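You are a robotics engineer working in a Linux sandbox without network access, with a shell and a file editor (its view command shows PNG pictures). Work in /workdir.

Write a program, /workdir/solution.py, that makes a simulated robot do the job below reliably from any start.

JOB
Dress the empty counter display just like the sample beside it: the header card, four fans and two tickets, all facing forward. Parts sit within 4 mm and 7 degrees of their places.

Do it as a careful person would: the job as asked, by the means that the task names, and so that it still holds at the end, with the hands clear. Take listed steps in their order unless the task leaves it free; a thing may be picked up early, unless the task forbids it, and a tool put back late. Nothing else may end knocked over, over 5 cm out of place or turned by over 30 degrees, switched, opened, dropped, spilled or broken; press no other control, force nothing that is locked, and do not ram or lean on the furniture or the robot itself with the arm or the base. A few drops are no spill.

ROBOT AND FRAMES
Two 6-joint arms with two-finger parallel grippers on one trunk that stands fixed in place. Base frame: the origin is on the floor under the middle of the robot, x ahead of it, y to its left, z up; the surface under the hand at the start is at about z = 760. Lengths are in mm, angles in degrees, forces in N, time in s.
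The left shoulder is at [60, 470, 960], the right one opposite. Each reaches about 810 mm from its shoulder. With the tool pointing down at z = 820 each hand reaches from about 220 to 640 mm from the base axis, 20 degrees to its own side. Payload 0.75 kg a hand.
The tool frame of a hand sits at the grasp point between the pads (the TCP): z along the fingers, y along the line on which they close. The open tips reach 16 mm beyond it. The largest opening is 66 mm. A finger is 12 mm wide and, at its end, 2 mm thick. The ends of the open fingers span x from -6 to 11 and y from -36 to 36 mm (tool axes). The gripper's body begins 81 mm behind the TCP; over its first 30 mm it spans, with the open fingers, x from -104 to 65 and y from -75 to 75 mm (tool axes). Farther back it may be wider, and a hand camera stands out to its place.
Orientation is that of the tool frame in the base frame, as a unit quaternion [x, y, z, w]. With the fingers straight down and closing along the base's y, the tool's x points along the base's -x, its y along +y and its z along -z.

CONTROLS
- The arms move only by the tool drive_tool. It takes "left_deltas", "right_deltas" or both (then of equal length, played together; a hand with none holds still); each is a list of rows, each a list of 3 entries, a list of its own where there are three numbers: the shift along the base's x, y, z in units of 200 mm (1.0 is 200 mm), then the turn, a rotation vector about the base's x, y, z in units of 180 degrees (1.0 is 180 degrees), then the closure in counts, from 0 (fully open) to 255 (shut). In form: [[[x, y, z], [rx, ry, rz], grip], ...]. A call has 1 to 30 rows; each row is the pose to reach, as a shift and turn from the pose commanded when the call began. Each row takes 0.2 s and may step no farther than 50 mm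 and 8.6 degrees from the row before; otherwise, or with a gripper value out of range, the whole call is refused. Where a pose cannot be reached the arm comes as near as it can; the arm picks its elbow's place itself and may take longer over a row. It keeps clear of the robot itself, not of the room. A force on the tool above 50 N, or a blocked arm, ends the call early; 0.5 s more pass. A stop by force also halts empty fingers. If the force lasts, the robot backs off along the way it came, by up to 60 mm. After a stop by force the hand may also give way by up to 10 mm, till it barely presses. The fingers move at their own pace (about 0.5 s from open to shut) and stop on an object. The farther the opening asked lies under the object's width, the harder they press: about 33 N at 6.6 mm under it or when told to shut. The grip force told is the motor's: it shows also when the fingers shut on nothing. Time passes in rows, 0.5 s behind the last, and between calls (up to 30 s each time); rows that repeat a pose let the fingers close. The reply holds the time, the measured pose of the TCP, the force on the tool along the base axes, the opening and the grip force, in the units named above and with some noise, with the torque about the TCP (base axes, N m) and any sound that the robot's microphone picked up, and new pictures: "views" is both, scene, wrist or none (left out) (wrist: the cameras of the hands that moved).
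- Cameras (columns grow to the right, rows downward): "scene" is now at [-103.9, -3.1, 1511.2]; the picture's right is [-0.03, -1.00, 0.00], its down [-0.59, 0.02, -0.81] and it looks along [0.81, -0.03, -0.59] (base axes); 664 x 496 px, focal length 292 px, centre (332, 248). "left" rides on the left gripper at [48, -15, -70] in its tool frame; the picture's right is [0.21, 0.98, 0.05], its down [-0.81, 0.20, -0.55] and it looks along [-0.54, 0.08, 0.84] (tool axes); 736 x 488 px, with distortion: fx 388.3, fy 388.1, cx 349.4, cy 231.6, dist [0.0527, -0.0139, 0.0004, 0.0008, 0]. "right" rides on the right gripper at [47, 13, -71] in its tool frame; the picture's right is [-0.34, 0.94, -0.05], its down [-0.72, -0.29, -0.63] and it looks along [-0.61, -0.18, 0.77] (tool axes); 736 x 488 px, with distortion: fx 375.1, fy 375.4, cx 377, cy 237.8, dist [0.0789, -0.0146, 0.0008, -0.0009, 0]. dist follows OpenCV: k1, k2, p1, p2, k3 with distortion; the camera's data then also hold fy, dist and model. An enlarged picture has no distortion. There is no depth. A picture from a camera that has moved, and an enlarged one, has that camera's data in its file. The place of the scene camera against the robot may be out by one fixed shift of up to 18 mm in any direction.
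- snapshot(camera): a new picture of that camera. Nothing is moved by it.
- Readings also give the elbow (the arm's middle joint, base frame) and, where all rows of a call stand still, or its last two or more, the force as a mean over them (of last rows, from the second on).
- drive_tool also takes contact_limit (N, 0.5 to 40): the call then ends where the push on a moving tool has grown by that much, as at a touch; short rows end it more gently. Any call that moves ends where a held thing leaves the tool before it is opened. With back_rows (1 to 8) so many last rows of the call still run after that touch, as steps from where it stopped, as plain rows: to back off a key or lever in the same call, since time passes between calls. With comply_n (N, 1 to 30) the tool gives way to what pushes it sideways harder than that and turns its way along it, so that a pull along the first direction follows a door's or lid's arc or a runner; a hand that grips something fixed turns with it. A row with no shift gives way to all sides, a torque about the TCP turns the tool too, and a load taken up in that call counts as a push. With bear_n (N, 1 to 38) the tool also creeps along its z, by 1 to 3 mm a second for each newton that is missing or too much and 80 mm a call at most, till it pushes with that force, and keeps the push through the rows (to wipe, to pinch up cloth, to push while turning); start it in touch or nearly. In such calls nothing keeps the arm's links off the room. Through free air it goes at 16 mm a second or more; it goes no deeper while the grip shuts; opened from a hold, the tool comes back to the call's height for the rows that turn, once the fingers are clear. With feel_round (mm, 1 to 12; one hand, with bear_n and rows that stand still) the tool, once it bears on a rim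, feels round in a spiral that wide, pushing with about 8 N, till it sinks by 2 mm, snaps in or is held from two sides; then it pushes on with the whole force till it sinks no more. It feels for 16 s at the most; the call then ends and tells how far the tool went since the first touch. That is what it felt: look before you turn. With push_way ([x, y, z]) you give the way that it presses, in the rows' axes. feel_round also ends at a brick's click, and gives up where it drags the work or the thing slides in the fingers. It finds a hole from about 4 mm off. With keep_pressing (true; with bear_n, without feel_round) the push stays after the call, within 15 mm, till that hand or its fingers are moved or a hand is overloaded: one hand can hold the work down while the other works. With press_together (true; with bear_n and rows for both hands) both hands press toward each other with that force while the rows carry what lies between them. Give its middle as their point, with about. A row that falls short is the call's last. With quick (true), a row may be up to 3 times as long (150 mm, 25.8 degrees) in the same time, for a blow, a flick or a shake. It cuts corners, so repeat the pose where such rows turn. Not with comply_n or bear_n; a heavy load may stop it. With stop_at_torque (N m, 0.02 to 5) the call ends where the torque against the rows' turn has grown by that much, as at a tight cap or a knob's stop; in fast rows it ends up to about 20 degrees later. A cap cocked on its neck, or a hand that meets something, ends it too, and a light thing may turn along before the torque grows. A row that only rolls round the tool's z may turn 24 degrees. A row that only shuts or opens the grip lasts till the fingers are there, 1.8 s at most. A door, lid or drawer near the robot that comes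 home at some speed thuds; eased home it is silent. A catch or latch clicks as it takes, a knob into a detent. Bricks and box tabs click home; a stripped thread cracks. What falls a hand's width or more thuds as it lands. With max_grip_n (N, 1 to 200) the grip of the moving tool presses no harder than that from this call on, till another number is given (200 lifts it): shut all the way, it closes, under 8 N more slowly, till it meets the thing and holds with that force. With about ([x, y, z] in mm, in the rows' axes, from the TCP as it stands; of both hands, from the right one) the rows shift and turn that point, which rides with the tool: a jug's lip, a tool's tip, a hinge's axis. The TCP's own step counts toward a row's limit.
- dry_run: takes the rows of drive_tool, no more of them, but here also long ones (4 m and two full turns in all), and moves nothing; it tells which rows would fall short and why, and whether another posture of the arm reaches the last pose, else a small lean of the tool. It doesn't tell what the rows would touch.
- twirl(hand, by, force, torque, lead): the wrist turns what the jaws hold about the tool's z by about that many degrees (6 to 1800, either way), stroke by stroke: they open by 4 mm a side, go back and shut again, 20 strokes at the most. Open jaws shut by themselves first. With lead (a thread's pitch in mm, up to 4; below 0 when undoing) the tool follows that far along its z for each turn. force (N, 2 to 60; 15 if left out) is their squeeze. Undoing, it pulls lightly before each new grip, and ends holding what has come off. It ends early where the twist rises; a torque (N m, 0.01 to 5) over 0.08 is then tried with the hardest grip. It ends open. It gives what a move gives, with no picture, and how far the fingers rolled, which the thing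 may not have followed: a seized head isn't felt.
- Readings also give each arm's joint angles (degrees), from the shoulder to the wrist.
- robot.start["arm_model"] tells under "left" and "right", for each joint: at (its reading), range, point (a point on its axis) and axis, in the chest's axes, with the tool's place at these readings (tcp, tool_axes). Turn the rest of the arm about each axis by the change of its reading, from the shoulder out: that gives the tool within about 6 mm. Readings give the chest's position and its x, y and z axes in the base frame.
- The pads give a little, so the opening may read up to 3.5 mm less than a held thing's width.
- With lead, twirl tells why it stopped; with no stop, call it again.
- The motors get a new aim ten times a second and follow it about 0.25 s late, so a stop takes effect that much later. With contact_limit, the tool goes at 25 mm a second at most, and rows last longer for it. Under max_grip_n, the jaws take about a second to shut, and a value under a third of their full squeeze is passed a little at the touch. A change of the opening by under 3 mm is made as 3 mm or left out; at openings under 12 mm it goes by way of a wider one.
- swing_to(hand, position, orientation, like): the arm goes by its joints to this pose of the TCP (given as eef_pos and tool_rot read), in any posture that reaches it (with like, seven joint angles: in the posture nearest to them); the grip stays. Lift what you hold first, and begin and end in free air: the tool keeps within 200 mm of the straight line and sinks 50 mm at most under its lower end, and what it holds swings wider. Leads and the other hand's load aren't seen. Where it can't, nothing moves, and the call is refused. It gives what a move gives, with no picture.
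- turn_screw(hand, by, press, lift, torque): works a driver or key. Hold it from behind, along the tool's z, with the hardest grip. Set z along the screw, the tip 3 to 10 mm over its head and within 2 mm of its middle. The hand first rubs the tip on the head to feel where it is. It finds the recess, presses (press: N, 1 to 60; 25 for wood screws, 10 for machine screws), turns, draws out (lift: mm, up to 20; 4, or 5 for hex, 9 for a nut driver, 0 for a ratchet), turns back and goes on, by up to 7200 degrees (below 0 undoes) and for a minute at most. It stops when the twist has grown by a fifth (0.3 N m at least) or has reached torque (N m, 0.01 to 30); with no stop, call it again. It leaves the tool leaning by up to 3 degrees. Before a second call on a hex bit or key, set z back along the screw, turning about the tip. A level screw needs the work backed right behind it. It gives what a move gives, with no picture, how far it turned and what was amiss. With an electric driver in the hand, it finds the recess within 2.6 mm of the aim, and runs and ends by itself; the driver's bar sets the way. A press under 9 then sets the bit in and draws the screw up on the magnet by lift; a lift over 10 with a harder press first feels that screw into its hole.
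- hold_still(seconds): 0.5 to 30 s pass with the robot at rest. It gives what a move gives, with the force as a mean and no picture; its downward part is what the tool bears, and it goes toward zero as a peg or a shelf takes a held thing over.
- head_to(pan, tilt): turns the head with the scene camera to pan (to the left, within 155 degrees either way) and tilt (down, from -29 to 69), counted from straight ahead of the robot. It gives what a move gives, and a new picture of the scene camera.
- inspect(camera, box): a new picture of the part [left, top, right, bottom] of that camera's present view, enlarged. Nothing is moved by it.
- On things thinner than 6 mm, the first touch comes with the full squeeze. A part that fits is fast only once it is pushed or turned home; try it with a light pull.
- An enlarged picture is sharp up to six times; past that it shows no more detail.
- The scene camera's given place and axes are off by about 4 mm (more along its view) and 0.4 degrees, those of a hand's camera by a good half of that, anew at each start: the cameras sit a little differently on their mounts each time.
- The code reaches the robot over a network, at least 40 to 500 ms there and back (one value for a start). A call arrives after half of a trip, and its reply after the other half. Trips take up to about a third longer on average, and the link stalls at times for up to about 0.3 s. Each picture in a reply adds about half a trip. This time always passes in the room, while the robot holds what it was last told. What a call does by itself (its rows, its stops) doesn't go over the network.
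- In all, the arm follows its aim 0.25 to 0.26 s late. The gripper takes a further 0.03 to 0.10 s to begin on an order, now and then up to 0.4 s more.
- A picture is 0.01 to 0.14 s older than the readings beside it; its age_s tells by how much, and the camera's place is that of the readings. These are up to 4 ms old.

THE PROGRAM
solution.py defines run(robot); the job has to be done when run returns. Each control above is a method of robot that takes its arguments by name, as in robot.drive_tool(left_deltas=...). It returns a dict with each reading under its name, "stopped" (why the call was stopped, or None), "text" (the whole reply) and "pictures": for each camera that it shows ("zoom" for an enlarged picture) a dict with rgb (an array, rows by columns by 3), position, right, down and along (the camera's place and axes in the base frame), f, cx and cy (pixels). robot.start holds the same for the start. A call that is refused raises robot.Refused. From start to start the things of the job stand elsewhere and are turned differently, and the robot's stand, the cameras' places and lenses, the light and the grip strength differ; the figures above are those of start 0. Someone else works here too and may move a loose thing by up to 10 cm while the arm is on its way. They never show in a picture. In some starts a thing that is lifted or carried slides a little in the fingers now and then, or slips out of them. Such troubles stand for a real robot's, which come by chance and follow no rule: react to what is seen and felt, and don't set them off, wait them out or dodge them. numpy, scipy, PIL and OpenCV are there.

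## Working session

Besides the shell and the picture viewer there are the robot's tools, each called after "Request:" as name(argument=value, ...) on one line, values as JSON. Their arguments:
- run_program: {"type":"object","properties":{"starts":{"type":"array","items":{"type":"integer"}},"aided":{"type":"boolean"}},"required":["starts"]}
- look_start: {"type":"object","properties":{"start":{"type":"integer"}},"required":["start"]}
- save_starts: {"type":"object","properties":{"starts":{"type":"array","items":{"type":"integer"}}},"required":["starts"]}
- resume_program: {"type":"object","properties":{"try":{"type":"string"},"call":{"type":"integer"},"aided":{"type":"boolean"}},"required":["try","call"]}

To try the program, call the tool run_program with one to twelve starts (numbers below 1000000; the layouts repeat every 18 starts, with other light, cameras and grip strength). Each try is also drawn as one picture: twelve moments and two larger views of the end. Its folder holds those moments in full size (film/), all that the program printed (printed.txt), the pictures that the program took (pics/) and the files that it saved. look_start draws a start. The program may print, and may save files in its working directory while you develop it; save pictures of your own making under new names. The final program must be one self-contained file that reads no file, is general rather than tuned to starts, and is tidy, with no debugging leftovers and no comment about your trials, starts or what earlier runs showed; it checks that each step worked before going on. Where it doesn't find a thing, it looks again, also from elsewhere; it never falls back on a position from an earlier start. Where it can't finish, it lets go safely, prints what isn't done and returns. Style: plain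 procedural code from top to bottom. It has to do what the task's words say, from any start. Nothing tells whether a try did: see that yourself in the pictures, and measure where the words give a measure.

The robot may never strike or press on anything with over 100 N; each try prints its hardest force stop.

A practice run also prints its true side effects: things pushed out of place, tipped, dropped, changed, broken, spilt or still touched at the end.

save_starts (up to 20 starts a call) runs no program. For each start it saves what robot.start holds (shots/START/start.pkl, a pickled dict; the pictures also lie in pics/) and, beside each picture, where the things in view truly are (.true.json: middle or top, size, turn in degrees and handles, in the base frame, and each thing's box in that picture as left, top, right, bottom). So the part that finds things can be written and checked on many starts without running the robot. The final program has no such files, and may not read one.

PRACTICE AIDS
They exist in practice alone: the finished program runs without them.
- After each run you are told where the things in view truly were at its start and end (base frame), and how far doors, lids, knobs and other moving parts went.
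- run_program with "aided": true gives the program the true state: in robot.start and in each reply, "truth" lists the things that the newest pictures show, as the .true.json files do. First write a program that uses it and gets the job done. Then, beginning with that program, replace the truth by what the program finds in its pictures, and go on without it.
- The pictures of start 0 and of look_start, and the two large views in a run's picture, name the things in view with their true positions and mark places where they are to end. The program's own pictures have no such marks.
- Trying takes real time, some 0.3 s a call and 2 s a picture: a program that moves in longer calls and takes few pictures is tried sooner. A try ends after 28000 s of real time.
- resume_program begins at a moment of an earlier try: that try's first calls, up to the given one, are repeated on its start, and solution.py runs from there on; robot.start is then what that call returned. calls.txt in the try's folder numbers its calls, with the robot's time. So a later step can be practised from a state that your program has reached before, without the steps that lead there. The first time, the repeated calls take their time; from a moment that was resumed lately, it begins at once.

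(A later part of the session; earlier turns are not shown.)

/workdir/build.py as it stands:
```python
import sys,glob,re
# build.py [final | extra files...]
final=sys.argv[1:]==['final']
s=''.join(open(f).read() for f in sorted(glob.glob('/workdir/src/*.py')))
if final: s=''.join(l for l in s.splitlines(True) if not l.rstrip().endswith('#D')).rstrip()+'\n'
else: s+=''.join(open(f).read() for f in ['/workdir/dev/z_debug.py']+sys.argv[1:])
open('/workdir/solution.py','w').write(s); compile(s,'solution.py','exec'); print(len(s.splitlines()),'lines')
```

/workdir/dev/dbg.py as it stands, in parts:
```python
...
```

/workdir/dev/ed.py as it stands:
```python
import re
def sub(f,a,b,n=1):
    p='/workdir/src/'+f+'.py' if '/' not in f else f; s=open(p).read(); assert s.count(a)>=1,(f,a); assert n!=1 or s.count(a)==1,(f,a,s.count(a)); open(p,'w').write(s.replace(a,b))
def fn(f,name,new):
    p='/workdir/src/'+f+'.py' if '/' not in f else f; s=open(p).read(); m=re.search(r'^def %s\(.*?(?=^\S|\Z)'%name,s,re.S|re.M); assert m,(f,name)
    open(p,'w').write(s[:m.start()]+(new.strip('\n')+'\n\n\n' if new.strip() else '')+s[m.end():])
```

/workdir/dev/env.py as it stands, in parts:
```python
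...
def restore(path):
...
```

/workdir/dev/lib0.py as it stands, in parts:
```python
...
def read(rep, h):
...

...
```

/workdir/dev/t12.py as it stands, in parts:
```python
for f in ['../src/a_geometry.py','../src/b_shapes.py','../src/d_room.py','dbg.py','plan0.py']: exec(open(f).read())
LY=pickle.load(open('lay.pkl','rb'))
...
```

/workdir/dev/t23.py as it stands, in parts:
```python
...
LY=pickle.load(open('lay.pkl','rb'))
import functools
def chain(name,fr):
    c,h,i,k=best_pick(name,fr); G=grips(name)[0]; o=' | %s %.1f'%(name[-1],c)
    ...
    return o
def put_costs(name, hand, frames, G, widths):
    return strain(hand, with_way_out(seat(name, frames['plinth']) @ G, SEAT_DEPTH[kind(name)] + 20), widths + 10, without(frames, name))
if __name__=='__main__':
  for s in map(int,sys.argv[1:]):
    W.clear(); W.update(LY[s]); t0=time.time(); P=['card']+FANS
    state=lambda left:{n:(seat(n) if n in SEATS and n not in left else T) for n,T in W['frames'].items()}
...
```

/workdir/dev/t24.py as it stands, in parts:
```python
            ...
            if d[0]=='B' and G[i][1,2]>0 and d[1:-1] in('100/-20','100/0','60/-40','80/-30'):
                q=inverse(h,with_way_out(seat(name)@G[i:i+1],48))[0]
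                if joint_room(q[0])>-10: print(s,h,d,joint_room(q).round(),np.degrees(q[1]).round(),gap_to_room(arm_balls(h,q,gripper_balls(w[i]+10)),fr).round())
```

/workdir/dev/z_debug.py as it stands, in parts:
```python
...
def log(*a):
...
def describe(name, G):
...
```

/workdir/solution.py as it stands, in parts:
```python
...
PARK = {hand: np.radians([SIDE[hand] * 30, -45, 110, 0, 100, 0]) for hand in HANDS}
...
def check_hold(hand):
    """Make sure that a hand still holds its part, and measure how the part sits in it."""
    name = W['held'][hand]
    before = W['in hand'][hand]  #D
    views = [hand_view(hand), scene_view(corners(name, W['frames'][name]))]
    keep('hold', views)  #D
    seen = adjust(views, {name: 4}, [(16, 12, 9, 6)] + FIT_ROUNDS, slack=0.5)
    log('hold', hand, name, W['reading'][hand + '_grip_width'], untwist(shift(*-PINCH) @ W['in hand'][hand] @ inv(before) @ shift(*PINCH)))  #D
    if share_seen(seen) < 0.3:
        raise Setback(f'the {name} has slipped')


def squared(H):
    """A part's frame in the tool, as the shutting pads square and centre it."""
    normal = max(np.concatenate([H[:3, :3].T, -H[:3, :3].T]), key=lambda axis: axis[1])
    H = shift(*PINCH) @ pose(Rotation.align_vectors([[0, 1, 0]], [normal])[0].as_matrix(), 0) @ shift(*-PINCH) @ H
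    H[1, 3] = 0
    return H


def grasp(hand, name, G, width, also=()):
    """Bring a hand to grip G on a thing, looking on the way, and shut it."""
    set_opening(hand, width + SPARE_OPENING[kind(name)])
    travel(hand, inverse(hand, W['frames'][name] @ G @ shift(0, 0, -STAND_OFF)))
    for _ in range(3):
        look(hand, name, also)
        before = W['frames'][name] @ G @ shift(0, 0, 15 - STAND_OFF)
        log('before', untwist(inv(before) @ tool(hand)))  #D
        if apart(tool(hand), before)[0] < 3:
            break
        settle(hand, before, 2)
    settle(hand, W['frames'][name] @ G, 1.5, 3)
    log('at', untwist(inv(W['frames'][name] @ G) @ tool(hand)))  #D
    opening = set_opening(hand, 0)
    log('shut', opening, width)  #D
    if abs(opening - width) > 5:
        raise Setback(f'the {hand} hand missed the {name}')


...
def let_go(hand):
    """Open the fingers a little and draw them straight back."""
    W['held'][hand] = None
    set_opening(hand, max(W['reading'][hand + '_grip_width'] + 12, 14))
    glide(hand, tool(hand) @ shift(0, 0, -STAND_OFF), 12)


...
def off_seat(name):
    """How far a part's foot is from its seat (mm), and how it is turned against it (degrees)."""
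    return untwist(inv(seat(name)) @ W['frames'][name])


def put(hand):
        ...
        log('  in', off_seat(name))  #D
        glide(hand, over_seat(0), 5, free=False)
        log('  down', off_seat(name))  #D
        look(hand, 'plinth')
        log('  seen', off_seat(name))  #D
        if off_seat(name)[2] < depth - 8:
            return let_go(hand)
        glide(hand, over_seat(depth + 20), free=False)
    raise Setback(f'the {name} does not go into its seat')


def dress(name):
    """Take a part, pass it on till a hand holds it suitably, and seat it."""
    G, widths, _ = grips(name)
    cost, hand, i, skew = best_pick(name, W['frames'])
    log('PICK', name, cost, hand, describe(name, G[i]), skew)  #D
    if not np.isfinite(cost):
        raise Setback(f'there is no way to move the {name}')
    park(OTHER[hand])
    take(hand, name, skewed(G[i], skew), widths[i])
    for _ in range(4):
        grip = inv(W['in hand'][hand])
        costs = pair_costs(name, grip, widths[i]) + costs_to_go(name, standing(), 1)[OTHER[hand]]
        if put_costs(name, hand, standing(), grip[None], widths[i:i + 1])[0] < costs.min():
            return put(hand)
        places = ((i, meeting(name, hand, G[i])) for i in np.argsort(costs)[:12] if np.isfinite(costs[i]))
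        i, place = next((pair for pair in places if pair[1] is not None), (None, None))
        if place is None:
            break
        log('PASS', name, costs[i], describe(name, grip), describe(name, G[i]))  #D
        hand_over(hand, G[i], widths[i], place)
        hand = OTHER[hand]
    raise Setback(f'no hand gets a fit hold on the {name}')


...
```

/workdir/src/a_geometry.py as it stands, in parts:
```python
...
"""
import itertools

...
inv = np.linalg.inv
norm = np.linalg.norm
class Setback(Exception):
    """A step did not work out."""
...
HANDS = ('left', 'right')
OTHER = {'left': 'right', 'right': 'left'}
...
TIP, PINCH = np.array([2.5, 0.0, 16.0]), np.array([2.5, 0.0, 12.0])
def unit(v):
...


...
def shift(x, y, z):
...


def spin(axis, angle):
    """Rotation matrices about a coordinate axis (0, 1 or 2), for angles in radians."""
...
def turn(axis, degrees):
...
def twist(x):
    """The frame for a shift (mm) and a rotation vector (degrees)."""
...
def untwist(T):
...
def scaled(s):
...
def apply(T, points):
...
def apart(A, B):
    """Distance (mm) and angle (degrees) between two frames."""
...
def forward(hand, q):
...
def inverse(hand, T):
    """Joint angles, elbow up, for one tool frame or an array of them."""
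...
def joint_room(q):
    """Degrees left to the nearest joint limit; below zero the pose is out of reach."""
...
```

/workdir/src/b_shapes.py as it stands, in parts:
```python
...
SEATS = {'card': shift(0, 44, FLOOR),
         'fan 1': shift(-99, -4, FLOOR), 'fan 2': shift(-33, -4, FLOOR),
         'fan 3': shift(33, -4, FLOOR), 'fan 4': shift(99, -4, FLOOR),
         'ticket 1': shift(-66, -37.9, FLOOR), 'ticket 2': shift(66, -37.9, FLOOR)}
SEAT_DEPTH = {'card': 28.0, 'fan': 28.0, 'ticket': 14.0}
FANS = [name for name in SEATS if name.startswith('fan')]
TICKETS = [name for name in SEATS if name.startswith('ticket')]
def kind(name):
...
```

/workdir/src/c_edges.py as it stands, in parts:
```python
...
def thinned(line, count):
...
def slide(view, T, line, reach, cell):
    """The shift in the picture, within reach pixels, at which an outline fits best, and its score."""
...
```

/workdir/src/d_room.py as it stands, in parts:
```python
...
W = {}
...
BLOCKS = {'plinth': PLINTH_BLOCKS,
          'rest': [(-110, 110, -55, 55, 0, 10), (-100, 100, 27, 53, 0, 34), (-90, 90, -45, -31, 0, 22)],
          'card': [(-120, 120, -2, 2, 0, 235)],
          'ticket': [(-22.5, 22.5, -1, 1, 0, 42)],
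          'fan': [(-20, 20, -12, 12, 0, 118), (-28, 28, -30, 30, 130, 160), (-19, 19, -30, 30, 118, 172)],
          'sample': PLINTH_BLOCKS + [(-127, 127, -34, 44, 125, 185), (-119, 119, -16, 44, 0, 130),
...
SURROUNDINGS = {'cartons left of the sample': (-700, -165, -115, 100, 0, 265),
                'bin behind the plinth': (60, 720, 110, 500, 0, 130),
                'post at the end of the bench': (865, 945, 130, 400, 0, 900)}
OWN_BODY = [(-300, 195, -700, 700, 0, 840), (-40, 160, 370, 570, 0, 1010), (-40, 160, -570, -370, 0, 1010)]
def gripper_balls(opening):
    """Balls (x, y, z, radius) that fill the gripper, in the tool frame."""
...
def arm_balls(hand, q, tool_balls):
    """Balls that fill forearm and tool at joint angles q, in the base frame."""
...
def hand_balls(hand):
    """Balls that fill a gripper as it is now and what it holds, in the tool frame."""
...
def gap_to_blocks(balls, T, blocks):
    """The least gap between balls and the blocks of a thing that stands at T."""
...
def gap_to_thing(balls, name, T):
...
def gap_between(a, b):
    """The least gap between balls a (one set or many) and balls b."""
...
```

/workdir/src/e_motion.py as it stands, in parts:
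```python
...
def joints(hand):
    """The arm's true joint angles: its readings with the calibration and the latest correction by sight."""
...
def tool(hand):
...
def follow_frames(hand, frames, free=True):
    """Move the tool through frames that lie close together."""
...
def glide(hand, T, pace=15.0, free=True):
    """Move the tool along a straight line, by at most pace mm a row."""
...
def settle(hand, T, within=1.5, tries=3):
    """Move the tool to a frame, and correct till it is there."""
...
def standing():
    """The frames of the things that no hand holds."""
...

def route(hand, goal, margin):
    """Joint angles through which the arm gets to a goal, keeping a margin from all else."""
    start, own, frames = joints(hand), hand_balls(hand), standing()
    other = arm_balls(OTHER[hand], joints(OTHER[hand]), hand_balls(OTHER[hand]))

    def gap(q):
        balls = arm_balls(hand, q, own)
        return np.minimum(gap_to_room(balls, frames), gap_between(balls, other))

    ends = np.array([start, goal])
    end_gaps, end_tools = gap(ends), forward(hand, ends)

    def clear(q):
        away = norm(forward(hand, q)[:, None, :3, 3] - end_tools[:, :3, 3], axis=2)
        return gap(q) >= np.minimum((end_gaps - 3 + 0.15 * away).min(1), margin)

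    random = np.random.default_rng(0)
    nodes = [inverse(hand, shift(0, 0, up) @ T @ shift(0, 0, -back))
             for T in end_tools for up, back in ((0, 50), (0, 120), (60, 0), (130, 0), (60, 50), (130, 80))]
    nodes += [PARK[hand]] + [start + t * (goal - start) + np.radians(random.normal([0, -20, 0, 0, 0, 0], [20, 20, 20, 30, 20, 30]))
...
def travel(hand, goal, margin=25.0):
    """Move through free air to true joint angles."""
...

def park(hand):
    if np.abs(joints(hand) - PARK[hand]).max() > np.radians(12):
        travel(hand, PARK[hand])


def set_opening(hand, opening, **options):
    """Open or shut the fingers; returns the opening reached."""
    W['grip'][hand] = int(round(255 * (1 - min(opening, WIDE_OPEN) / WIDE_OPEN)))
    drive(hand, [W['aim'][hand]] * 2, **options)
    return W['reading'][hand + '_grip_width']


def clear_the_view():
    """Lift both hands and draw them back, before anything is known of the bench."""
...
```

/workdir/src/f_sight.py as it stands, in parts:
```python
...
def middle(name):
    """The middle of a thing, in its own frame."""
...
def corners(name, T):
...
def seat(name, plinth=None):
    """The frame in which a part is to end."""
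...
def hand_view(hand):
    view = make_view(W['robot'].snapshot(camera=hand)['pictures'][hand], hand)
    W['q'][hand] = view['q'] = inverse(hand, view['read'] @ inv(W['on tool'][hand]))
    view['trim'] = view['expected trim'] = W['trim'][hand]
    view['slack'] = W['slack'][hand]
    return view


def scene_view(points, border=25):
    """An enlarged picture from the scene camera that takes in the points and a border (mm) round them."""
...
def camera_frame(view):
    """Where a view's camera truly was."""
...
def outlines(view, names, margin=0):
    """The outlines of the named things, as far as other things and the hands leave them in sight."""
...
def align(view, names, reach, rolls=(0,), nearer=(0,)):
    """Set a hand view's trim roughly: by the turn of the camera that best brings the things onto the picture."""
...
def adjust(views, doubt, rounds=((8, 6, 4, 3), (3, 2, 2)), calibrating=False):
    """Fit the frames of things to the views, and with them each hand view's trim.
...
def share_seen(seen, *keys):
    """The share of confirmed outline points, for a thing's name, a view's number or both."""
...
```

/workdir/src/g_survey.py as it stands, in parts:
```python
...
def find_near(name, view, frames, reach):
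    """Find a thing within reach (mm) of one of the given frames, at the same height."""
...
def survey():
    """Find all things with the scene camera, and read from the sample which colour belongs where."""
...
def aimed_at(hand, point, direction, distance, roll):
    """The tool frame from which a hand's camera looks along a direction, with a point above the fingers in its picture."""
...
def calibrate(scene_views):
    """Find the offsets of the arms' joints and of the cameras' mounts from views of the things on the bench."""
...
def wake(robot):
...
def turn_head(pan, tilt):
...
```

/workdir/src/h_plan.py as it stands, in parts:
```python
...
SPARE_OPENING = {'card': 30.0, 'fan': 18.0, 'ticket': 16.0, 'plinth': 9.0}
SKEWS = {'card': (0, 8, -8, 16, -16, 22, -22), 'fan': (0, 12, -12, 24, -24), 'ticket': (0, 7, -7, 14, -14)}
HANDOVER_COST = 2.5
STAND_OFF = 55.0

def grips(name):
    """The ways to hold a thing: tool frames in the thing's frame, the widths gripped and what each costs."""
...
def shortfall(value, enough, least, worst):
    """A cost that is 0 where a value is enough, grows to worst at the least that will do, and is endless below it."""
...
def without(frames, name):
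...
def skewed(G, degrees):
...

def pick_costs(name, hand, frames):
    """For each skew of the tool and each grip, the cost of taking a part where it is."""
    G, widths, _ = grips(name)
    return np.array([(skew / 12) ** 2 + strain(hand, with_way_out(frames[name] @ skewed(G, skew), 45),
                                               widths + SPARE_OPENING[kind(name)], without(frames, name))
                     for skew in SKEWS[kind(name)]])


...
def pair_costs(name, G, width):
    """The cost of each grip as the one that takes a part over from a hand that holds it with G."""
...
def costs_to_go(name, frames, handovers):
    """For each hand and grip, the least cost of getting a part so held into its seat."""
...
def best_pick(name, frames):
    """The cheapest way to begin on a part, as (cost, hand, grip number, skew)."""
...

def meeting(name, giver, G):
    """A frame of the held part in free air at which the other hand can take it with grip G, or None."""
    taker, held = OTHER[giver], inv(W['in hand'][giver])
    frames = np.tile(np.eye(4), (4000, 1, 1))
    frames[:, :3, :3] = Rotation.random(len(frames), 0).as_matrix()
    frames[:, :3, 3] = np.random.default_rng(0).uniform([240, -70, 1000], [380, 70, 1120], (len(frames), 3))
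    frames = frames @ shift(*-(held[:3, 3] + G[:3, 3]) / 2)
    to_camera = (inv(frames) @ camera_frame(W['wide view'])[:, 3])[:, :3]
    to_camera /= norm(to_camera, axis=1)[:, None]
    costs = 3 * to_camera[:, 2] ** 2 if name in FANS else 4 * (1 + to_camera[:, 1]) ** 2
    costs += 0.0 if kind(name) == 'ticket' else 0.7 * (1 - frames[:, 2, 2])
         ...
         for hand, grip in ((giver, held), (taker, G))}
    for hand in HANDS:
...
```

View /workdir/pics/m.png

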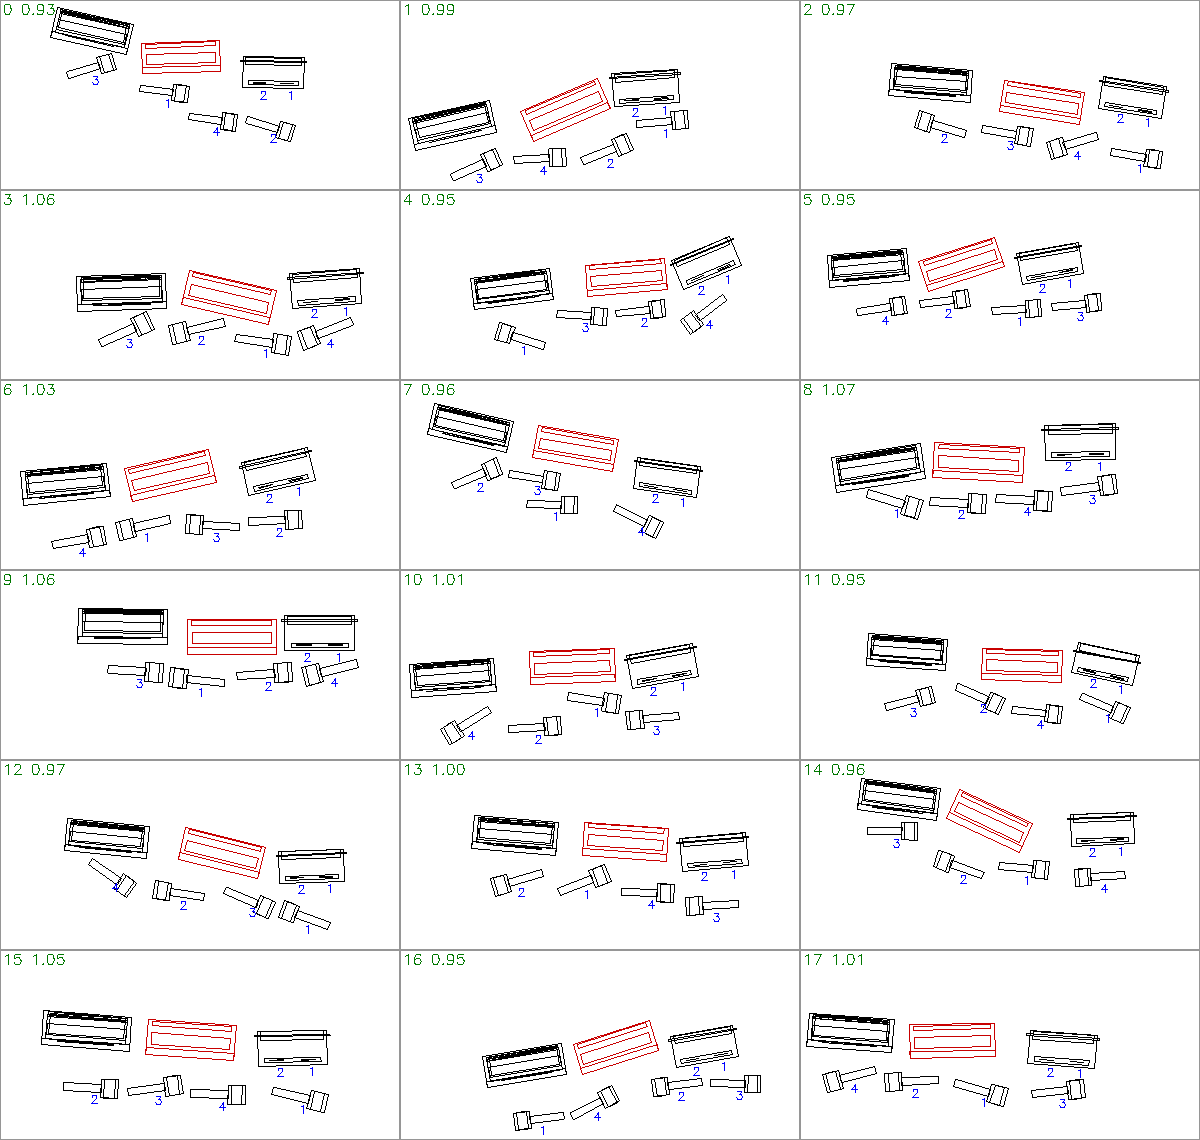

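```bash
cd /workdir && cat > /tmp/p.py <<'E'
exec(open('/workdir/dev/ed.py').read())
sub('e_motion','''def route(hand, goal, margin):
    """Joint angles through which the arm gets to a goal, keeping a margin from all else."""
    start, own, frames = joints(hand), hand_balls(hand), standing()
    other = arm_balls(OTHER[hand], joints(OTHER[hand]), hand_balls(OTHER[hand]))

    def gap(q):
        balls = arm_balls(hand, q, own)
        return np.minimum(gap_to_room(balls, frames), gap_between(balls, other))

    ends = np.array([start, goal])
    end_gaps, end_tools = gap(ends), forward(hand, ends)
''','''def whole_arm(hand):
    return arm_balls(hand, joints(hand), hand_balls(hand))


def gap_around(hand, q):
    """The least gap between an arm at joint angles q, with what it holds, and all else."""
    balls = arm_balls(hand, q, hand_balls(hand))
    return np.minimum(gap_to_room(balls, standing()), gap_between(balls, whole_arm(OTHER[hand])))


def route(hand, goal, margin):
    """Joint angles through which the arm gets to a goal, keeping a margin from all else."""
    start = joints(hand)
    ends = np.array([start, goal])
    end_gaps, end_tools = gap_around(hand, ends), forward(hand, ends)
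''')
sub('e_motion','return gap(q) >=','return gap_around(hand, q) >=')
sub('e_motion','def park(hand):','''def roomy_place(hand, T):
    """A tool frame near T, and joined to it by a straight way, that leaves room for the arm's errors."""
    offsets = np.array([np.zeros(3)] + [d * unit(v) for d in (15, 35, 60) for v in itertools.product((-1, 0, 1), repeat=3) if any(v)])
    q = inverse(hand, np.array([[shift(*offset * t) @ T for t in (0.25, 0.5, 0.75, 1)] for offset in offsets]))
    gaps = np.array([gap_around(hand, way) for way in q])
    usable = (joint_room(q).min(1) >= min(joint_room(q[0, 0]), 2)) & (gaps.min(1) > min(gaps[0, 0], 10) - 2)
    return shift(*offsets[np.where(usable, np.minimum(gaps[:, -1], 24) - 0.1 * norm(offsets, axis=1), -np.inf).argmax()]) @ T


def approach(hand, T):
    travel(hand, inverse(hand, roomy_place(hand, T)))


def park(hand):''')
fn('d_room','gap_to_room','''
def gap_to_room(balls, frames):
    """The least gap between balls and the bench, its surroundings and the things at the given frames."""
    gaps = [(balls[..., 2] - balls[..., 3]).min(-1) - W['level'], gap_to_blocks(balls, np.eye(4), OWN_BODY),
            gap_to_blocks(balls, frames['sample'], list(SURROUNDINGS.values()))]
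    return np.min(gaps + [gap_to_thing(balls, name, T) for name, T in frames.items()], axis=0)
''')
fn('h_plan','strain','''
def strain(hand, T, widths, spare, lift, frames):
    """For each tool frame, the cost of working there, from tight joints and narrow gaps.

    The open hand comes and goes along its own axis; the shut one moves straight up or down by lift.
    """
    q = inverse(hand, np.stack([T, T @ shift(0, 0, -STAND_OFF), shift(0, 0, lift) @ T], 1))
    costs = shortfall(joint_room(q).min(1), 20, 2, 3) + shortfall(np.degrees(q[..., 2].min(1)), 85, 42, 4)
    for width in np.unique(widths):
        rows = np.isfinite(costs) & (widths == width)
        if rows.any():
            gaps = np.minimum(gap_to_room(arm_balls(hand, q[rows, :2], gripper_balls(width + spare)), frames).min(1),
                              gap_to_room(arm_balls(hand, q[rows, 2], gripper_balls(width)), frames))
            costs[rows] += shortfall(gaps, 14, 3, 3)
    return costs
''')
fn('h_plan','with_way_out','')
fn('h_plan','pick_costs','''
def pick_costs(name, hand, frames):
    """For each skew of the tool and each grip, the cost of taking a part where it is."""
    G, widths, _ = grips(name)
    return np.array([(skew / 12) ** 2 + strain(hand, frames[name] @ skewed(G, skew), widths, SPARE_OPENING[kind(name)],
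                                               LIFT, without(frames, name)) for skew in SKEWS[kind(name)]])
''')
fn('h_plan','put_costs','''
def put_costs(name, hand, frames, G, widths):
    """For each grip, the cost of seating a part with it."""
    return strain(hand, seat(name, frames['plinth']) @ G, widths, RELEASE, SEAT_DEPTH[kind(name)] + 14, without(frames, name))
''')
sub('h_plan','STAND_OFF = 55.0','STAND_OFF, LIFT, RELEASE = 55.0, 45.0, 10.0')
sub('h_plan','def meeting(','''def best_order(names, frames):
    """The cheapest order in which to seat the named parts, tickets first, as (cost, order)."""
    @functools.cache
    def best(left):
        now = {name: seat(name, frames['plinth']) if name in names and name not in left else T for name, T in frames.items()}
        options = []
        for name in left.intersection(TICKETS) or left:
            cost, order = best(left - {name})
            options.append((cost + min(best_pick(name, now)[0], 100 + len(left)), (name,) + order))
        return min(options, default=(0.0, ()))

    return best(frozenset(names))


def meeting(''')
sub('a_geometry','import itertools','import functools\nimport itertools')
E
python3 /tmp/p.py
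cat > src/i_hands.py <<'E'
# ---------------------------------------------------------------- taking, passing and seating parts

DIP = {'card': 1.5, 'fan': 0.0, 'ticket': 6.0}


def search_reach(view):
    """How many pixels from its expected place a thing may show in a hand view."""
    return 20 + 60 * view['slack']


def look(hand, names):
    """Measure things against a hand with its camera; the first of them has to be where it is thought to be."""
    view = hand_view(hand)
    align(view, names, search_reach(view), (-2, 0, 2), (-8, 0, 8))
    seen = adjust([view], dict.fromkeys(names, 1.5))
    W['slack'][hand] = SLACK_AFTER_LOOK
    if share_seen(seen, names[0]) < 0.35:
        W['trim'][hand] = view['expected trim']
        raise Setback(f'the {names[0]} is not where it was')


def track(hand, own, view):
    """Roughly bring a held part onto its image in an outside view, by pivoting it and shifting the hand."""
    name, camera, trials = W['held'][hand], camera_frame(view), []
    for line in outlines(view, [name]).values():
        for pivot in np.arange(-24, 25, 2):
            H = shift(*PINCH) @ turn('y', pivot) @ shift(*-PINCH) @ W['in hand'][hand]
            T = inv(camera) @ tool(hand) @ H @ scaled(W['size'])
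            offset, score = slide(view, T, thinned(line, 200), 20 * view['f'] / T[2, 3], 2)
            trials.append((score - abs(pivot) / 300, camera[:3, :2] @ offset * T[2, 3] / view['f'], H))
        if len(line['points']) > 25:
            _, offset, W['in hand'][hand] = max(trials, key=lambda trial: trial[0])
            log('  track', offset, round(_, 2), np.argmax([t[0] for t in trials]) * 2 - 24)  #D
            W['trim'][hand] = own['trim'] = own['trim'] + inverse(hand, shift(*offset) @ tool(hand)) - joints(hand)
            W['frames'][name] = tool(hand) @ W['in hand'][hand]


def check_hold(hand):
    """Make sure that a hand still holds its part, and measure how the part sits in it."""
    name = W['held'][hand]
    before = W['in hand'][hand]  #D
    views = [hand_view(hand), scene_view(corners(name, W['frames'][name]))]
    track(hand, *views)
    seen = adjust(views, {name: 3}, ((16, 12, 9, 6), (6, 4, 3), (3, 2, 2)))
    log('hold', hand, name, W['reading'][hand + '_grip_width'], untwist(shift(*-PINCH) @ W['in hand'][hand] @ inv(before) @ shift(*PINCH)))  #D
    if share_seen(seen) < 0.3:
        raise Setback(f'the {name} has slipped')


def squared(H):
    """A part's frame in the tool, as the shutting pads square and centre it."""
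    normal = max(np.concatenate([H[:3, :3].T, -H[:3, :3].T]), key=lambda axis: axis[1])
    H = shift(*PINCH) @ twist(np.r_[0, 0, 0, np.degrees(np.cross(normal, [0, 1, 0]))]) @ shift(*-PINCH) @ H
    H[1, 3] = 0
    return H


def grasp(hand, names, G, width, aside=0.0):
    """Bring a hand to grip G on the first of the named things, looking at them on the way, and shut it."""
    name = names[0]
    set_opening(hand, width + SPARE_OPENING[kind(name)])
    approach(hand, W['frames'][name] @ shift(0, -aside, 0) @ G @ shift(0, 0, -STAND_OFF))
    for _ in range(3):
        look(hand, names)
        before = W['frames'][name] @ G @ shift(0, 0, 15 - STAND_OFF)
        log('before', untwist(inv(before) @ tool(hand)))  #D
        if apart(tool(hand), before)[0] < 4:
            break
        settle(hand, before, 2.5)
    settle(hand, W['frames'][name] @ G)
    log('at', untwist(inv(W['frames'][name] @ G) @ tool(hand)))  #D
    opening = set_opening(hand, 0)
    log('shut', opening, round(width, 1))  #D
    if abs(opening - width) > 5:
        raise Setback(f'the {hand} hand missed the {name}')


def hold(hand, name):
    W['held'][hand], W['in hand'][hand] = name, squared(inv(tool(hand)) @ W['frames'][name])


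def take(hand, name, G, width):
    grasp(hand, [name] + [base for base in BASES if name in riders(base)], G, width)
    hold(hand, name)
    glide(hand, shift(0, 0, LIFT) @ tool(hand), 8, free=False)
    check_hold(hand)


def let_go(hand):
    """Open the fingers a little and draw them straight back."""
    W['held'][hand] = None
    set_opening(hand, max(W['reading'][hand + '_grip_width'] + RELEASE, 14))
    glide(hand, tool(hand) @ shift(0, 0, -STAND_OFF), 10)


def hand_over(giver, G, width, place):
    name, taker = W['held'][giver], OTHER[giver]
    travel(giver, inverse(giver, place @ inv(W['in hand'][giver])))
    check_hold(giver)
    grasp(taker, [name], G, width, 0 if name in FANS else 40)
    hold(taker, name)
    let_go(giver)
    park(giver)
    check_hold(taker)


def off_seat(name):
    """How far a part's foot is from its seat (mm), and how it is turned against it (degrees)."""
    return untwist(inv(seat(name)) @ W['frames'][name])


def viewpoint(hand, poses):
    """Joint angles at which the free arm's camera sees a hand seat its part, as that goes through the tool frames."""
    name, watcher, random = W['held'][hand], OTHER[hand], np.random.default_rng(2)
    half, depth = BLOCKS[kind(name)][0][1], SEAT_DEPTH[kind(name)]
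    marks = apply(seat(name) @ scaled(W['size']), [(x, -20 if name in FANS else -8, depth + z)
                                                   for x in (-half, 0, half) for z in (2, 15, 30)])
    busy = np.concatenate(arm_balls(hand, inverse(hand, np.array(poses)), gripper_balls(W['reading'][hand + '_grip_width'])))
    distances = random.uniform(150, 400, 600) + half / 2
    tools = np.array([aimed_at(watcher, marks.mean(0), seat(name)[:3, :3] @ spin(2, random.uniform(-1.3, 1.3))
                               @ [0, 1, -random.uniform(0.25, 1.6)], distance, random.uniform(-180, 180)) for distance in distances])
    q = inverse(watcher, tools)
    keep = joint_room(q) > 8
    q, tools, distances = q[keep], tools[keep], distances[keep]
    eyes = (tools @ W['on tool'][watcher])[:, None, None, :3, 3]
    rays = marks[:, None] + np.linspace(0.03, 0.8, 24)[:, None] * (eyes - marks[:, None])
    rays = np.concatenate([rays, np.zeros(rays.shape[:-1] + (1,))], -1)
    in_sight = (gap_to_room(rays, standing()) > 0) & np.array([gap_between(ray, busy[-len(busy) // len(poses):]) > 5 for ray in rays])
    balls = arm_balls(watcher, q, hand_balls(watcher))
    gaps = np.minimum(gap_to_room(balls, W['frames']), [gap_between(b, busy) for b in balls])
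    costs = (6 * (1 - in_sight.mean(1)) + distances / 200 + shortfall(gaps, 60, 25, 1) + 0.3 * norm(q - PARK[watcher], axis=1)
             + 2 * (eyes[:, 0, 0] - marks.mean(0)) @ seat(name)[:3, 1] / distances)
    log('viewpoint', len(q), costs.min().round(1), in_sight.mean(1)[costs.argmin()].round(2), distances[costs.argmin()].round())  #D
    return q[costs.argmin()] if np.isfinite(costs.min()) else PARK[watcher]


def watch(hand):
    """Measure a held part against the plinth with all three cameras."""
    name = W['held'][hand]
    before = W['in hand'][hand]  #D
    own, other, scene = hand_view(hand), hand_view(OTHER[hand]), scene_view(corners(name, W['frames'][name]), 50)
    align(other, ['plinth'], search_reach(other))
    for view in (scene, other):
        track(hand, own, view)
    seen = adjust([own, other, scene], {'plinth': 1, name: 2}, ((10, 8, 6, 4), (4, 3), (3, 2, 2)))
    W['slack'] = dict.fromkeys(HANDS, SLACK_AFTER_LOOK)
    log('watch', off_seat(name), untwist(shift(*-PINCH) @ W['in hand'][hand] @ inv(before) @ shift(*PINCH)))  #D
    for thing in ('plinth', name):
        if share_seen(seen, thing) < 0.4:
            raise Setback(f'the {thing} is not where it was')


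def put(hand):
    """Line a held part up over its seat, feel it in with one corner first, lower it and let go."""
    name = W['held'][hand]
    half, depth, dip = BLOCKS[kind(name)][0][1] * W['size'], SEAT_DEPTH[kind(name)] * W['size'], DIP[kind(name)]

    def at(end, x, y, z, tilt):
        """The tool frame that has the part's corner at one end so far outward of, behind and above its place at the rim."""
        return (seat(name) @ shift(end * (half + x), y, depth + z) @ turn('y', end * tilt) @ shift(-end * half, 0, 0)
                @ inv(W['in hand'][hand]))

    inset = 2.5 if dip else 0.0
    ends = inverse(hand, np.array([at(end, 0, 0, 0, dip) for end in (1, -1)]))
    end = (1, -1)[np.minimum(joint_room(ends), 1.5 * gap_to_room(arm_balls(hand, ends, gripper_balls(4)), standing())).argmax()]
    approach(hand, at(end, -inset, 0, 14, dip))
    travel(OTHER[hand], viewpoint(hand, [tool(hand), at(end, 0, 0, -depth, 0) @ shift(0, 0, -STAND_OFF), at(end, 0, 0, 6, 0)]))
    for attempt in range(6):
        watch(hand)
        settle(hand, at(end, -inset, 0, 12, dip), 3)
        glide(hand, at(end, -inset, 0, 6, dip))
        watch(hand)
        settle(hand, at(end, -inset, 0, 4, dip), 1.2, 2)
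        log('  line', off_seat(name))  #D
        rows = np.arange(1, 29)
        sway = np.interp(rows, [0, 6, 14, 20], [0, 1, 1, 0]) * np.sin(rows * np.pi / 3) * (1.2 + 0.6 * attempt)
        follow_frames(hand, [at(end, *step) for step in zip(np.interp(rows, [15, 20, 24, 28], [-inset, 0.7 * inset, 0.7 * inset, 0]), sway,
                                                            np.interp(rows, [0, 4, 15, 20, 28], [4, 0, -4, -7, -12]),
                                                            np.interp(rows, [19, 27], [dip, 0]))], free=False)
        log('  in', off_seat(name))  #D
        watch(hand)
        if corners(name, inv(seat(name)) @ W['frames'][name])[:8:2, 2].max() < depth - 5:
            glide(hand, at(end, 0, 0, -depth, 0), 5, free=False)
            log('  down', off_seat(name))  #D
            let_go(hand)
            W['frames'][name] = seat(name)
            return
        glide(hand, shift(0, 0, 15) @ tool(hand), 8, free=False)
    raise Setback(f'the {name} does not go into its seat')


def dress(name):
    """Take a part, pass it on till a hand holds it suitably, and seat it."""
    G, widths, _ = grips(name)
    cost, hand, i, skew = best_pick(name, W['frames'])
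    log('PICK', name, round(cost, 1), hand, describe(name, G[i]), skew)  #D
    if not np.isfinite(cost):
        raise Setback(f'there is no way to move the {name}')
    take(hand, name, skewed(G[i], skew), widths[i])
    for _ in range(4):
        grip = inv(W['in hand'][hand])
        costs = pair_costs(name, grip, widths[i]) + costs_to_go(name, standing(), 1)[OTHER[hand]]
        if put_costs(name, hand, standing(), grip[None], widths[i:i + 1])[0] < costs.min():
            return put(hand)
        places = ((i, meeting(name, hand, G[i])) for i in np.argsort(costs)[:12] if np.isfinite(costs[i]))
        i, place = next((pair for pair in places if pair[1] is not None), (None, None))
        if place is None:
            break
        log('PASS', name, round(costs[i], 1), describe(name, grip), describe(name, G[i]))  #D
        hand_over(hand, G[i], widths[i], place)
        hand = OTHER[hand]
    raise Setback(f'no hand gets a fit hold on the {name}')


E
cat > src/j_stock.py <<'E'
# ---------------------------------------------------------------- keeping track of the things

BASES = ('plinth', 'rest')


def riders(base):
    """The parts that stand on the plinth or on the rest."""
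    x0, x1, y0, y1, _, _ = np.array(BLOCKS[base][0]) * W['size']
    places = {name: inv(W['frames'][base]) @ T for name, T in standing().items() if name in SEATS}
    return [name for name, T in places.items() if x0 < T[0, 3] < x1 and y0 < T[1, 3] < y1 and T[2, 2] > 0.8]


def seated(name):
    off = off_seat(name)
    return norm(off[:3]) < 3.5 and norm(off[3:]) < 6


def remeasure(name):
    """Measure a thing anew near its known place, with what stands on it.  Returns those that are not there."""
    group, old = [name] + (riders(name) if name in BASES else []), dict(W['frames'])
    view = scene_view(np.concatenate([corners(thing, old[thing]) for thing in group]), 30)
    centre = shift(*apply(old[name], middle(name)))
    try:
        find_near(name, view, [centre @ turn('z', a) @ inv(centre) @ old[name] for a in range(-12, 13, 2)], 20)
    except Setback:
        return group
    for thing in group[1:]:
        W['frames'][thing] = W['frames'][name] @ inv(old[name]) @ old[thing]
    seen = adjust([view], dict.fromkeys(group, 3))
    return [thing for thing in group if share_seen(seen, thing) < 0.5]


def take_stock():
    """With both hands out of the way, check where everything is."""
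    for hand in HANDS:
        park(hand)
    loose = [name for name in SEATS if not any(name in riders(base) for base in BASES)]
    missing = [thing for name in BASES + tuple(loose) for thing in remeasure(name)]
    log('STOCK missing', missing, {n: off_seat(n).round(1) for n in riders('plinth')})  #D
    keep('stock', None)  #D
    if missing:
        raise Setback('missing')


E
cat > dev/e9.py <<'E'
@guarded
def run(robot):
    wake(robot); clear_the_view(); turn_head(5,48)
    calibrate(survey())
    for k in range(9):
        take_stock()
        left=[n for n in SEATS if not seated(n)]
        if not left: break
        c,order=best_order(left,W['frames']); log('ORDER',round(c,1),order)
        dress(order[0])
E
python3 build.py dev/e9.py; cat > dev/lg <<'E'
#!/bin/bash
# lg run_start [grep -v pattern]
awk '/STOCK/{p=1} p' /workdir/runs/*$1/dbg.txt | cut -c11- | sed 's/  */ /g; s/\[ /[/g; s/array//g' | grep -Ev "${2:-XXXX}"
E
chmod +x dev/lg; cat > dev/t26.py <<'E'
exec(open('env.py').read())
restore('../runs/016_start3/k*ready.pkl'); W['slack']=dict.fromkeys(HANDS,.6)
t=time.time(); print(best_order(list(SEATS),W['frames']),time.time()-t)
for name in ('ticket 1','fan 2','card'):
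    G,w,_=grips(name); c=costs_to_go(name,W['frames'],0); h=min(c,key=lambda h:c[h].min()); i=c[h].argmin()
    W['held']={h:name,OTHER[h]:None}; W['in hand'][h]=inv(G[i]); W['reading'][h+'_grip_width']=w[i]; T=seat(name)@shift(0,0,42)@G[i]
    t=time.time(); print(h,roomy_place(h,T)[:3,3]-T[:3,3],time.time()-t,np.degrees(viewpoint(h,[T,T])),time.time()-t)
E
cd dev; export OMP_NUM_THREADS=1 OPENBLAS_NUM_THREADS=1; python3 t26.py
```

```text
1560 lines
(np.float64(22.345213446940814), ('ticket 1', 'ticket 2', 'fan 1', 'fan 2', 'fan 3', 'card', 'fan 4')) 7.462198734283447
   8    8  121 #0 viewpoint 366 0.4 1.0 253.0
right [-10.61 -10.61   0.  ] 0.13705992698669434 [-69.32  19.86  98.16  39.96  53.64 -27.53] 0.2860410213470459
   8    8  121 #0 viewpoint 253 1.0 1.0 331.0
left [ 0.  0. 15.] 0.12362861633300781 [ 83.09  17.23 114.64 -74.11  39.79 145.9 ] 0.2447218894958496
   8    9  121 #0 viewpoint 291 0.4 1.0 222.0
right [ 0.  0. 15.] 0.16360211372375488 [-57.98  27.37 100.23  71.64  20.73 -27.09] 0.2948429584503174
```

Request:
run_program(starts=[1,2,3,6], aided=true)

```text
start 1: the program ran to its end; ended at 490 s after 259 calls; force stops 0; side effects: sd blue is still touched; picture: runs/018_start1/film.png
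truly, at the start (base frame, mm): display plinth middle [469.0, 183.0, 772.0], turned -67.0 degrees; header card middle [582.0, -82.0, 879.0], turned -86.0 degrees; display fan middle [430.0, -140.0, 777.0], turned -85.0 degrees; display fan middle [331.0, 47.0, 777.0], turned -68.0 degrees; display fan middle [279.0, 482.0, 777.0], turned -66.0 degrees; display fan middle [307.0, 268.0, 777.0], turned -87.0 degrees; shelf ticket middle [507.0, -136.0, 783.0], turned -86.0 degrees; shelf ticket middle [501.0, -37.0, 783.0], turned -86.0 degrees; card rest middle [542.0, -84.0, 769.0], turned -86.0 degrees; trim strip middle [658.0, 236.0, 767.0], turned 125.0 degrees; trim strip middle [662.0, 307.0, 766.0], turned 135.0 degrees; trim strip middle [653.0, 373.0, 767.0], turned 90.0 degrees; trim strip middle [626.0, 429.0, 770.0], turned 133.0 degrees; trim strip middle [682.0, 186.0, 769.0], turned 120.0 degrees; trim strip middle [687.0, 276.0, 763.0], turned 132.0 degrees; trim strip middle [682.0, 357.0, 770.0], turned 96.0 degrees
truly, at the end (base frame, mm): display plinth middle [469.0, 183.0, 772.0], turned -67.0 degrees; header card middle [576.0, -78.0, 879.0], turned -85.0 degrees; display fan middle [430.0, -140.0, 777.0], turned -85.0 degrees; display fan middle [427.0, 212.0, 920.0], turned -67.0 degrees; display fan middle [479.0, 151.0, 850.0], turned -67.0 degrees; display fan middle [504.0, 91.0, 850.0], turned -67.0 degrees; shelf ticket middle [409.0, 229.0, 785.0], turned -67.0 degrees; shelf ticket middle [460.0, 107.0, 785.0], turned -67.0 degrees; trim strip middle [687.0, 276.0, 763.0], turned 132.0 degrees; card rest middle [539.0, -82.0, 769.0], turned -85.0 degrees; trim strip middle [653.0, 373.0, 767.0], turned 90.0 degrees; trim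 strip middle [698.0, 128.0, 767.0], turned -127.0 degrees; trim strip middle [626.0, 429.0, 770.0], turned 133.0 degrees; trim strip middle [682.0, 357.0, 770.0], turned 96.0 degrees; trim strip middle [700.0, 320.0, 766.0], turned 101.0 degrees; trim strip middle [662.0, 397.0, 763.0], turned 104.0 degrees
truly, parts that move: carton flap turns from 0 (shut) to 150 (open) degrees: 125 at the start, 125 to 125 on the way, 125 at the end; carton flap turns from 0 (shut) to 150 (open) degrees: 125 at the start, 125 to 125 on the way, 125 at the end; carton flap turns from 0 (shut) to 150 (open) degrees: 125 at the start, 125 to 125 on the way, 125 at the end; carton flap turns from 0 (shut) to 150 (open) degrees: 125 at the start, 125 to 125 on the way, 125 at the end
EXC

start 2: the program ran to its end; ended at 450 s after 238 calls; force stops 0; side effects: sd blue is still touched; picture: runs/018_start2/film.png
truly, at the start (base frame, mm): display plinth middle [494.0, -72.0, 787.0], turned -99.0 degrees; header card middle [548.0, -379.0, 892.0], turned -99.0 degrees; display fan middle [314.0, -387.0, 792.0], turned -99.0 degrees; display fan middle [413.0, 266.0, 792.0], turned 73.0 degrees; display fan middle [391.0, 45.0, 792.0], turned -100.0 degrees; display fan middle [357.0, -175.0, 792.0], turned 107.0 degrees; shelf ticket middle [465.0, -415.0, 798.0], turned -99.0 degrees; shelf ticket middle [480.0, -319.0, 798.0], turned -99.0 degrees; card rest middle [509.0, -373.0, 784.0], turned -99.0 degrees
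truly, at the end (base frame, mm): display plinth middle [495.0, -72.0, 787.0], turned -99.0 degrees; header card middle [547.0, -387.0, 892.0], turned -101.0 degrees; display fan middle [507.0, 24.0, 864.0], turned -100.0 degrees; display fan middle [503.0, -60.0, 892.0], turned -101.0 degrees; display fan middle [391.0, 45.0, 792.0], turned -100.0 degrees; display fan middle [357.0, -175.0, 792.0], turned 107.0 degrees; shelf ticket middle [468.0, -2.0, 800.0], turned -99.0 degrees; shelf ticket middle [448.0, -129.0, 800.0], turned -99.0 degrees; trim strip middle [719.0, -10.0, 782.0], turned 117.0 degrees; trim strip middle [699.0, -196.0, 783.0], turned -145.0 degrees; trim strip middle [736.0, -157.0, 781.0], turned 111.0 degrees; trim strip middle [734.0, -174.0, 781.0], turned 75.0 degrees; trim strip middle [755.0, -124.0, 782.0], turned 127.0 degrees; trim strip middle [758.0, -9.0, 781.0], turned 83.0 degrees; trim strip middle [753.0, 33.0, 786.0], turned 78.0 degrees; trim strip middle [766.0, -14.0, 777.0], turned 113.0 degrees
truly, parts that move: carton flap turns from 0 (shut) to 150 (open) degrees: 125 at the start, 125 to 125 on the way, 125 at the end; carton flap turns from 0 (shut) to 150 (open) degrees: 125 at the start, 125 to 125 on the way, 125 at the end; carton flap turns from 0 (shut) to 150 (open) degrees: 125 at the start, 125 to 125 on the way, 125 at the end; carton flap turns from 0 (shut) to 150 (open) degrees: 125 at the start, 125 to 125 on the way, 125 at the end
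EXC

start 3: the program ran to its end; ended at 446 s after 233 calls; force stops 0; side effects: sd blue is still touched; picture: runs/018_start3/film.png
truly, at the start (base frame, mm): display plinth middle [477.0, -28.0, 782.0], turned -103.0 degrees; header card middle [549.0, -349.0, 896.0], turned -86.0 degrees; display fan middle [329.0, -142.0, 787.0], turned -98.0 degrees; display fan middle [372.0, 77.0, 787.0], turned 103.0 degrees; display fan middle [363.0, 316.0, 787.0], turned -66.0 degrees; display fan middle [364.0, -352.0, 787.0], turned 111.0 degrees; shelf ticket middle [469.0, -407.0, 794.0], turned -86.0 degrees; shelf ticket middle [462.0, -301.0, 794.0], turned -86.0 degrees; card rest middle [506.0, -351.0, 779.0], turned -86.0 degrees; trim strip middle [683.0, -158.0, 775.0], turned -139.0 degrees; trim strip middle [677.0, -94.0, 778.0], turned 108.0 degrees; trim strip middle [717.0, -131.0, 773.0], turned 81.0 degrees; trim strip middle [729.0, -156.0, 773.0], turned 135.0 degrees; trim strip middle [716.0, -114.0, 774.0], turned 117.0 degrees; trim strip middle [732.0, -77.0, 775.0], turned 133.0 degrees
truly, at the end (base frame, mm): display plinth middle [477.0, -28.0, 782.0], turned -103.0 degrees; header card middle [549.0, -359.0, 896.0], turned -90.0 degrees; display fan middle [497.0, 76.0, 866.0], turned -103.0 degrees; display fan middle [484.0, -4.0, 916.0], turned -103.0 degrees; display fan middle [363.0, 316.0, 787.0], turned -66.0 degrees; display fan middle [364.0, -352.0, 787.0], turned 111.0 degrees; shelf ticket middle [454.0, 50.0, 796.0], turned -103.0 degrees; shelf ticket middle [422.0, -86.0, 796.0], turned -103.0 degrees; trim strip middle [688.0, 109.0, 776.0], turned 78.0 degrees; trim strip middle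 [724.0, 43.0, 774.0], turned 89.0 degrees; trim strip middle [715.0, 86.0, 779.0], turned 84.0 degrees; trim strip middle [716.0, -114.0, 774.0], turned 117.0 degrees; trim strip middle [732.0, -77.0, 775.0], turned 133.0 degrees; trim strip middle [672.0, 172.0, 778.0], turned 122.0 degrees; trim strip middle [715.0, 110.0, 776.0], turned 150.0 degrees; trim strip middle [721.0, 93.0, 769.0], turned 147.0 degrees
truly, parts that move: carton flap turns from 0 (shut) to 150 (open) degrees: 125 at the start, 125 to 125 on the way, 125 at the end; carton flap turns from 0 (shut) to 150 (open) degrees: 125 at the start, 125 to 125 on the way, 125 at the end; carton flap turns from 0 (shut) to 150 (open) degrees: 125 at the start, 125 to 125 on the way, 125 at the end; carton flap turns from 0 (shut) to 150 (open) degrees: 125 at the start, 125 to 125 on the way, 125 at the end
EXC

start 6: the program ran to its end; ended at 681 s after 314 calls; force stops 0; side effects: sd header is still touched; picture: runs/018_start6/film.png
truly, at the start (base frame, mm): display plinth middle [516.0, 167.0, 789.0], turned -77.0 degrees; header card middle [571.0, -183.0, 900.0], turned -77.0 degrees; display fan middle [350.0, 256.0, 794.0], turned 103.0 degrees; display fan middle [367.0, -183.0, 794.0], turned -88.0 degrees; display fan middle [350.0, 26.0, 794.0], turned 87.0 degrees; display fan middle [301.0, 472.0, 794.0], turned -79.0 degrees; shelf ticket middle [504.0, -251.0, 801.0], turned -77.0 degrees; shelf ticket middle [481.0, -151.0, 801.0], turned -77.0 degrees; card rest middle [531.0, -192.0, 786.0], turned -77.0 degrees; trim strip middle [679.0, 370.0, 787.0], turned 126.0 degrees; carton flap middle [436.0, 711.0, 988.0], turned to 125.0 degrees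 (shut 0.0, open 150.0); trim strip middle [698.0, 308.0, 784.0], turned 82.0 degrees; trim strip middle [689.0, 397.0, 785.0], turned 121.0 degrees; trim strip middle [688.0, 414.0, 784.0], turned 58.0 degrees; trim strip middle [698.0, 238.0, 783.0], turned 127.0 degrees; trim strip middle [676.0, 457.0, 781.0], turned 159.0 degrees
truly, at the end (base frame, mm): display plinth middle [516.0, 167.0, 789.0], turned -77.0 degrees; header card middle [560.0, 174.0, 944.0], turned -77.0 degrees; display fan middle [350.0, 256.0, 794.0], turned 103.0 degrees; display fan middle [367.0, -183.0, 794.0], turned -88.0 degrees; display fan middle [519.0, 134.0, 870.0], turned -78.0 degrees; display fan middle [535.0, 67.0, 870.0], turned -78.0 degrees; shelf ticket middle [463.0, 225.0, 803.0], turned -78.0 degrees; shelf ticket middle [493.0, 92.0, 803.0], turned -77.0 degrees; trim strip middle [693.0, 112.0, 782.0], turned 114.0 degrees; trim strip middle [703.0, 108.0, 784.0], turned 112.0 degrees; trim strip middle [710.0, 86.0, 779.0], turned 105.0 degrees; trim strip middle [698.0, 17.0, 778.0], turned 86.0 degrees; trim strip middle [711.0, 44.0, 783.0], turned -135.0 degrees; trim strip middle [689.0, 397.0, 785.0], turned 121.0 degrees; blue crate middle [793.0, 260.0, 818.0], turned 95.0 degrees; trim strip middle [702.0, 394.0, 780.0], turned 118.0 degrees
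truly, parts that move: carton flap turns from 0 (shut) to 150 (open) degrees: 125 at the start, 125 to 125 on the way, 125 at the end; carton flap turns from 0 (shut) to 150 (open) degrees: 125 at the start, 125 to 125 on the way, 125 at the end; carton flap turns from 0 (shut) to 150 (open) degrees: 125 at the start, 125 to 125 on the way, 125 at the end
EXC
```

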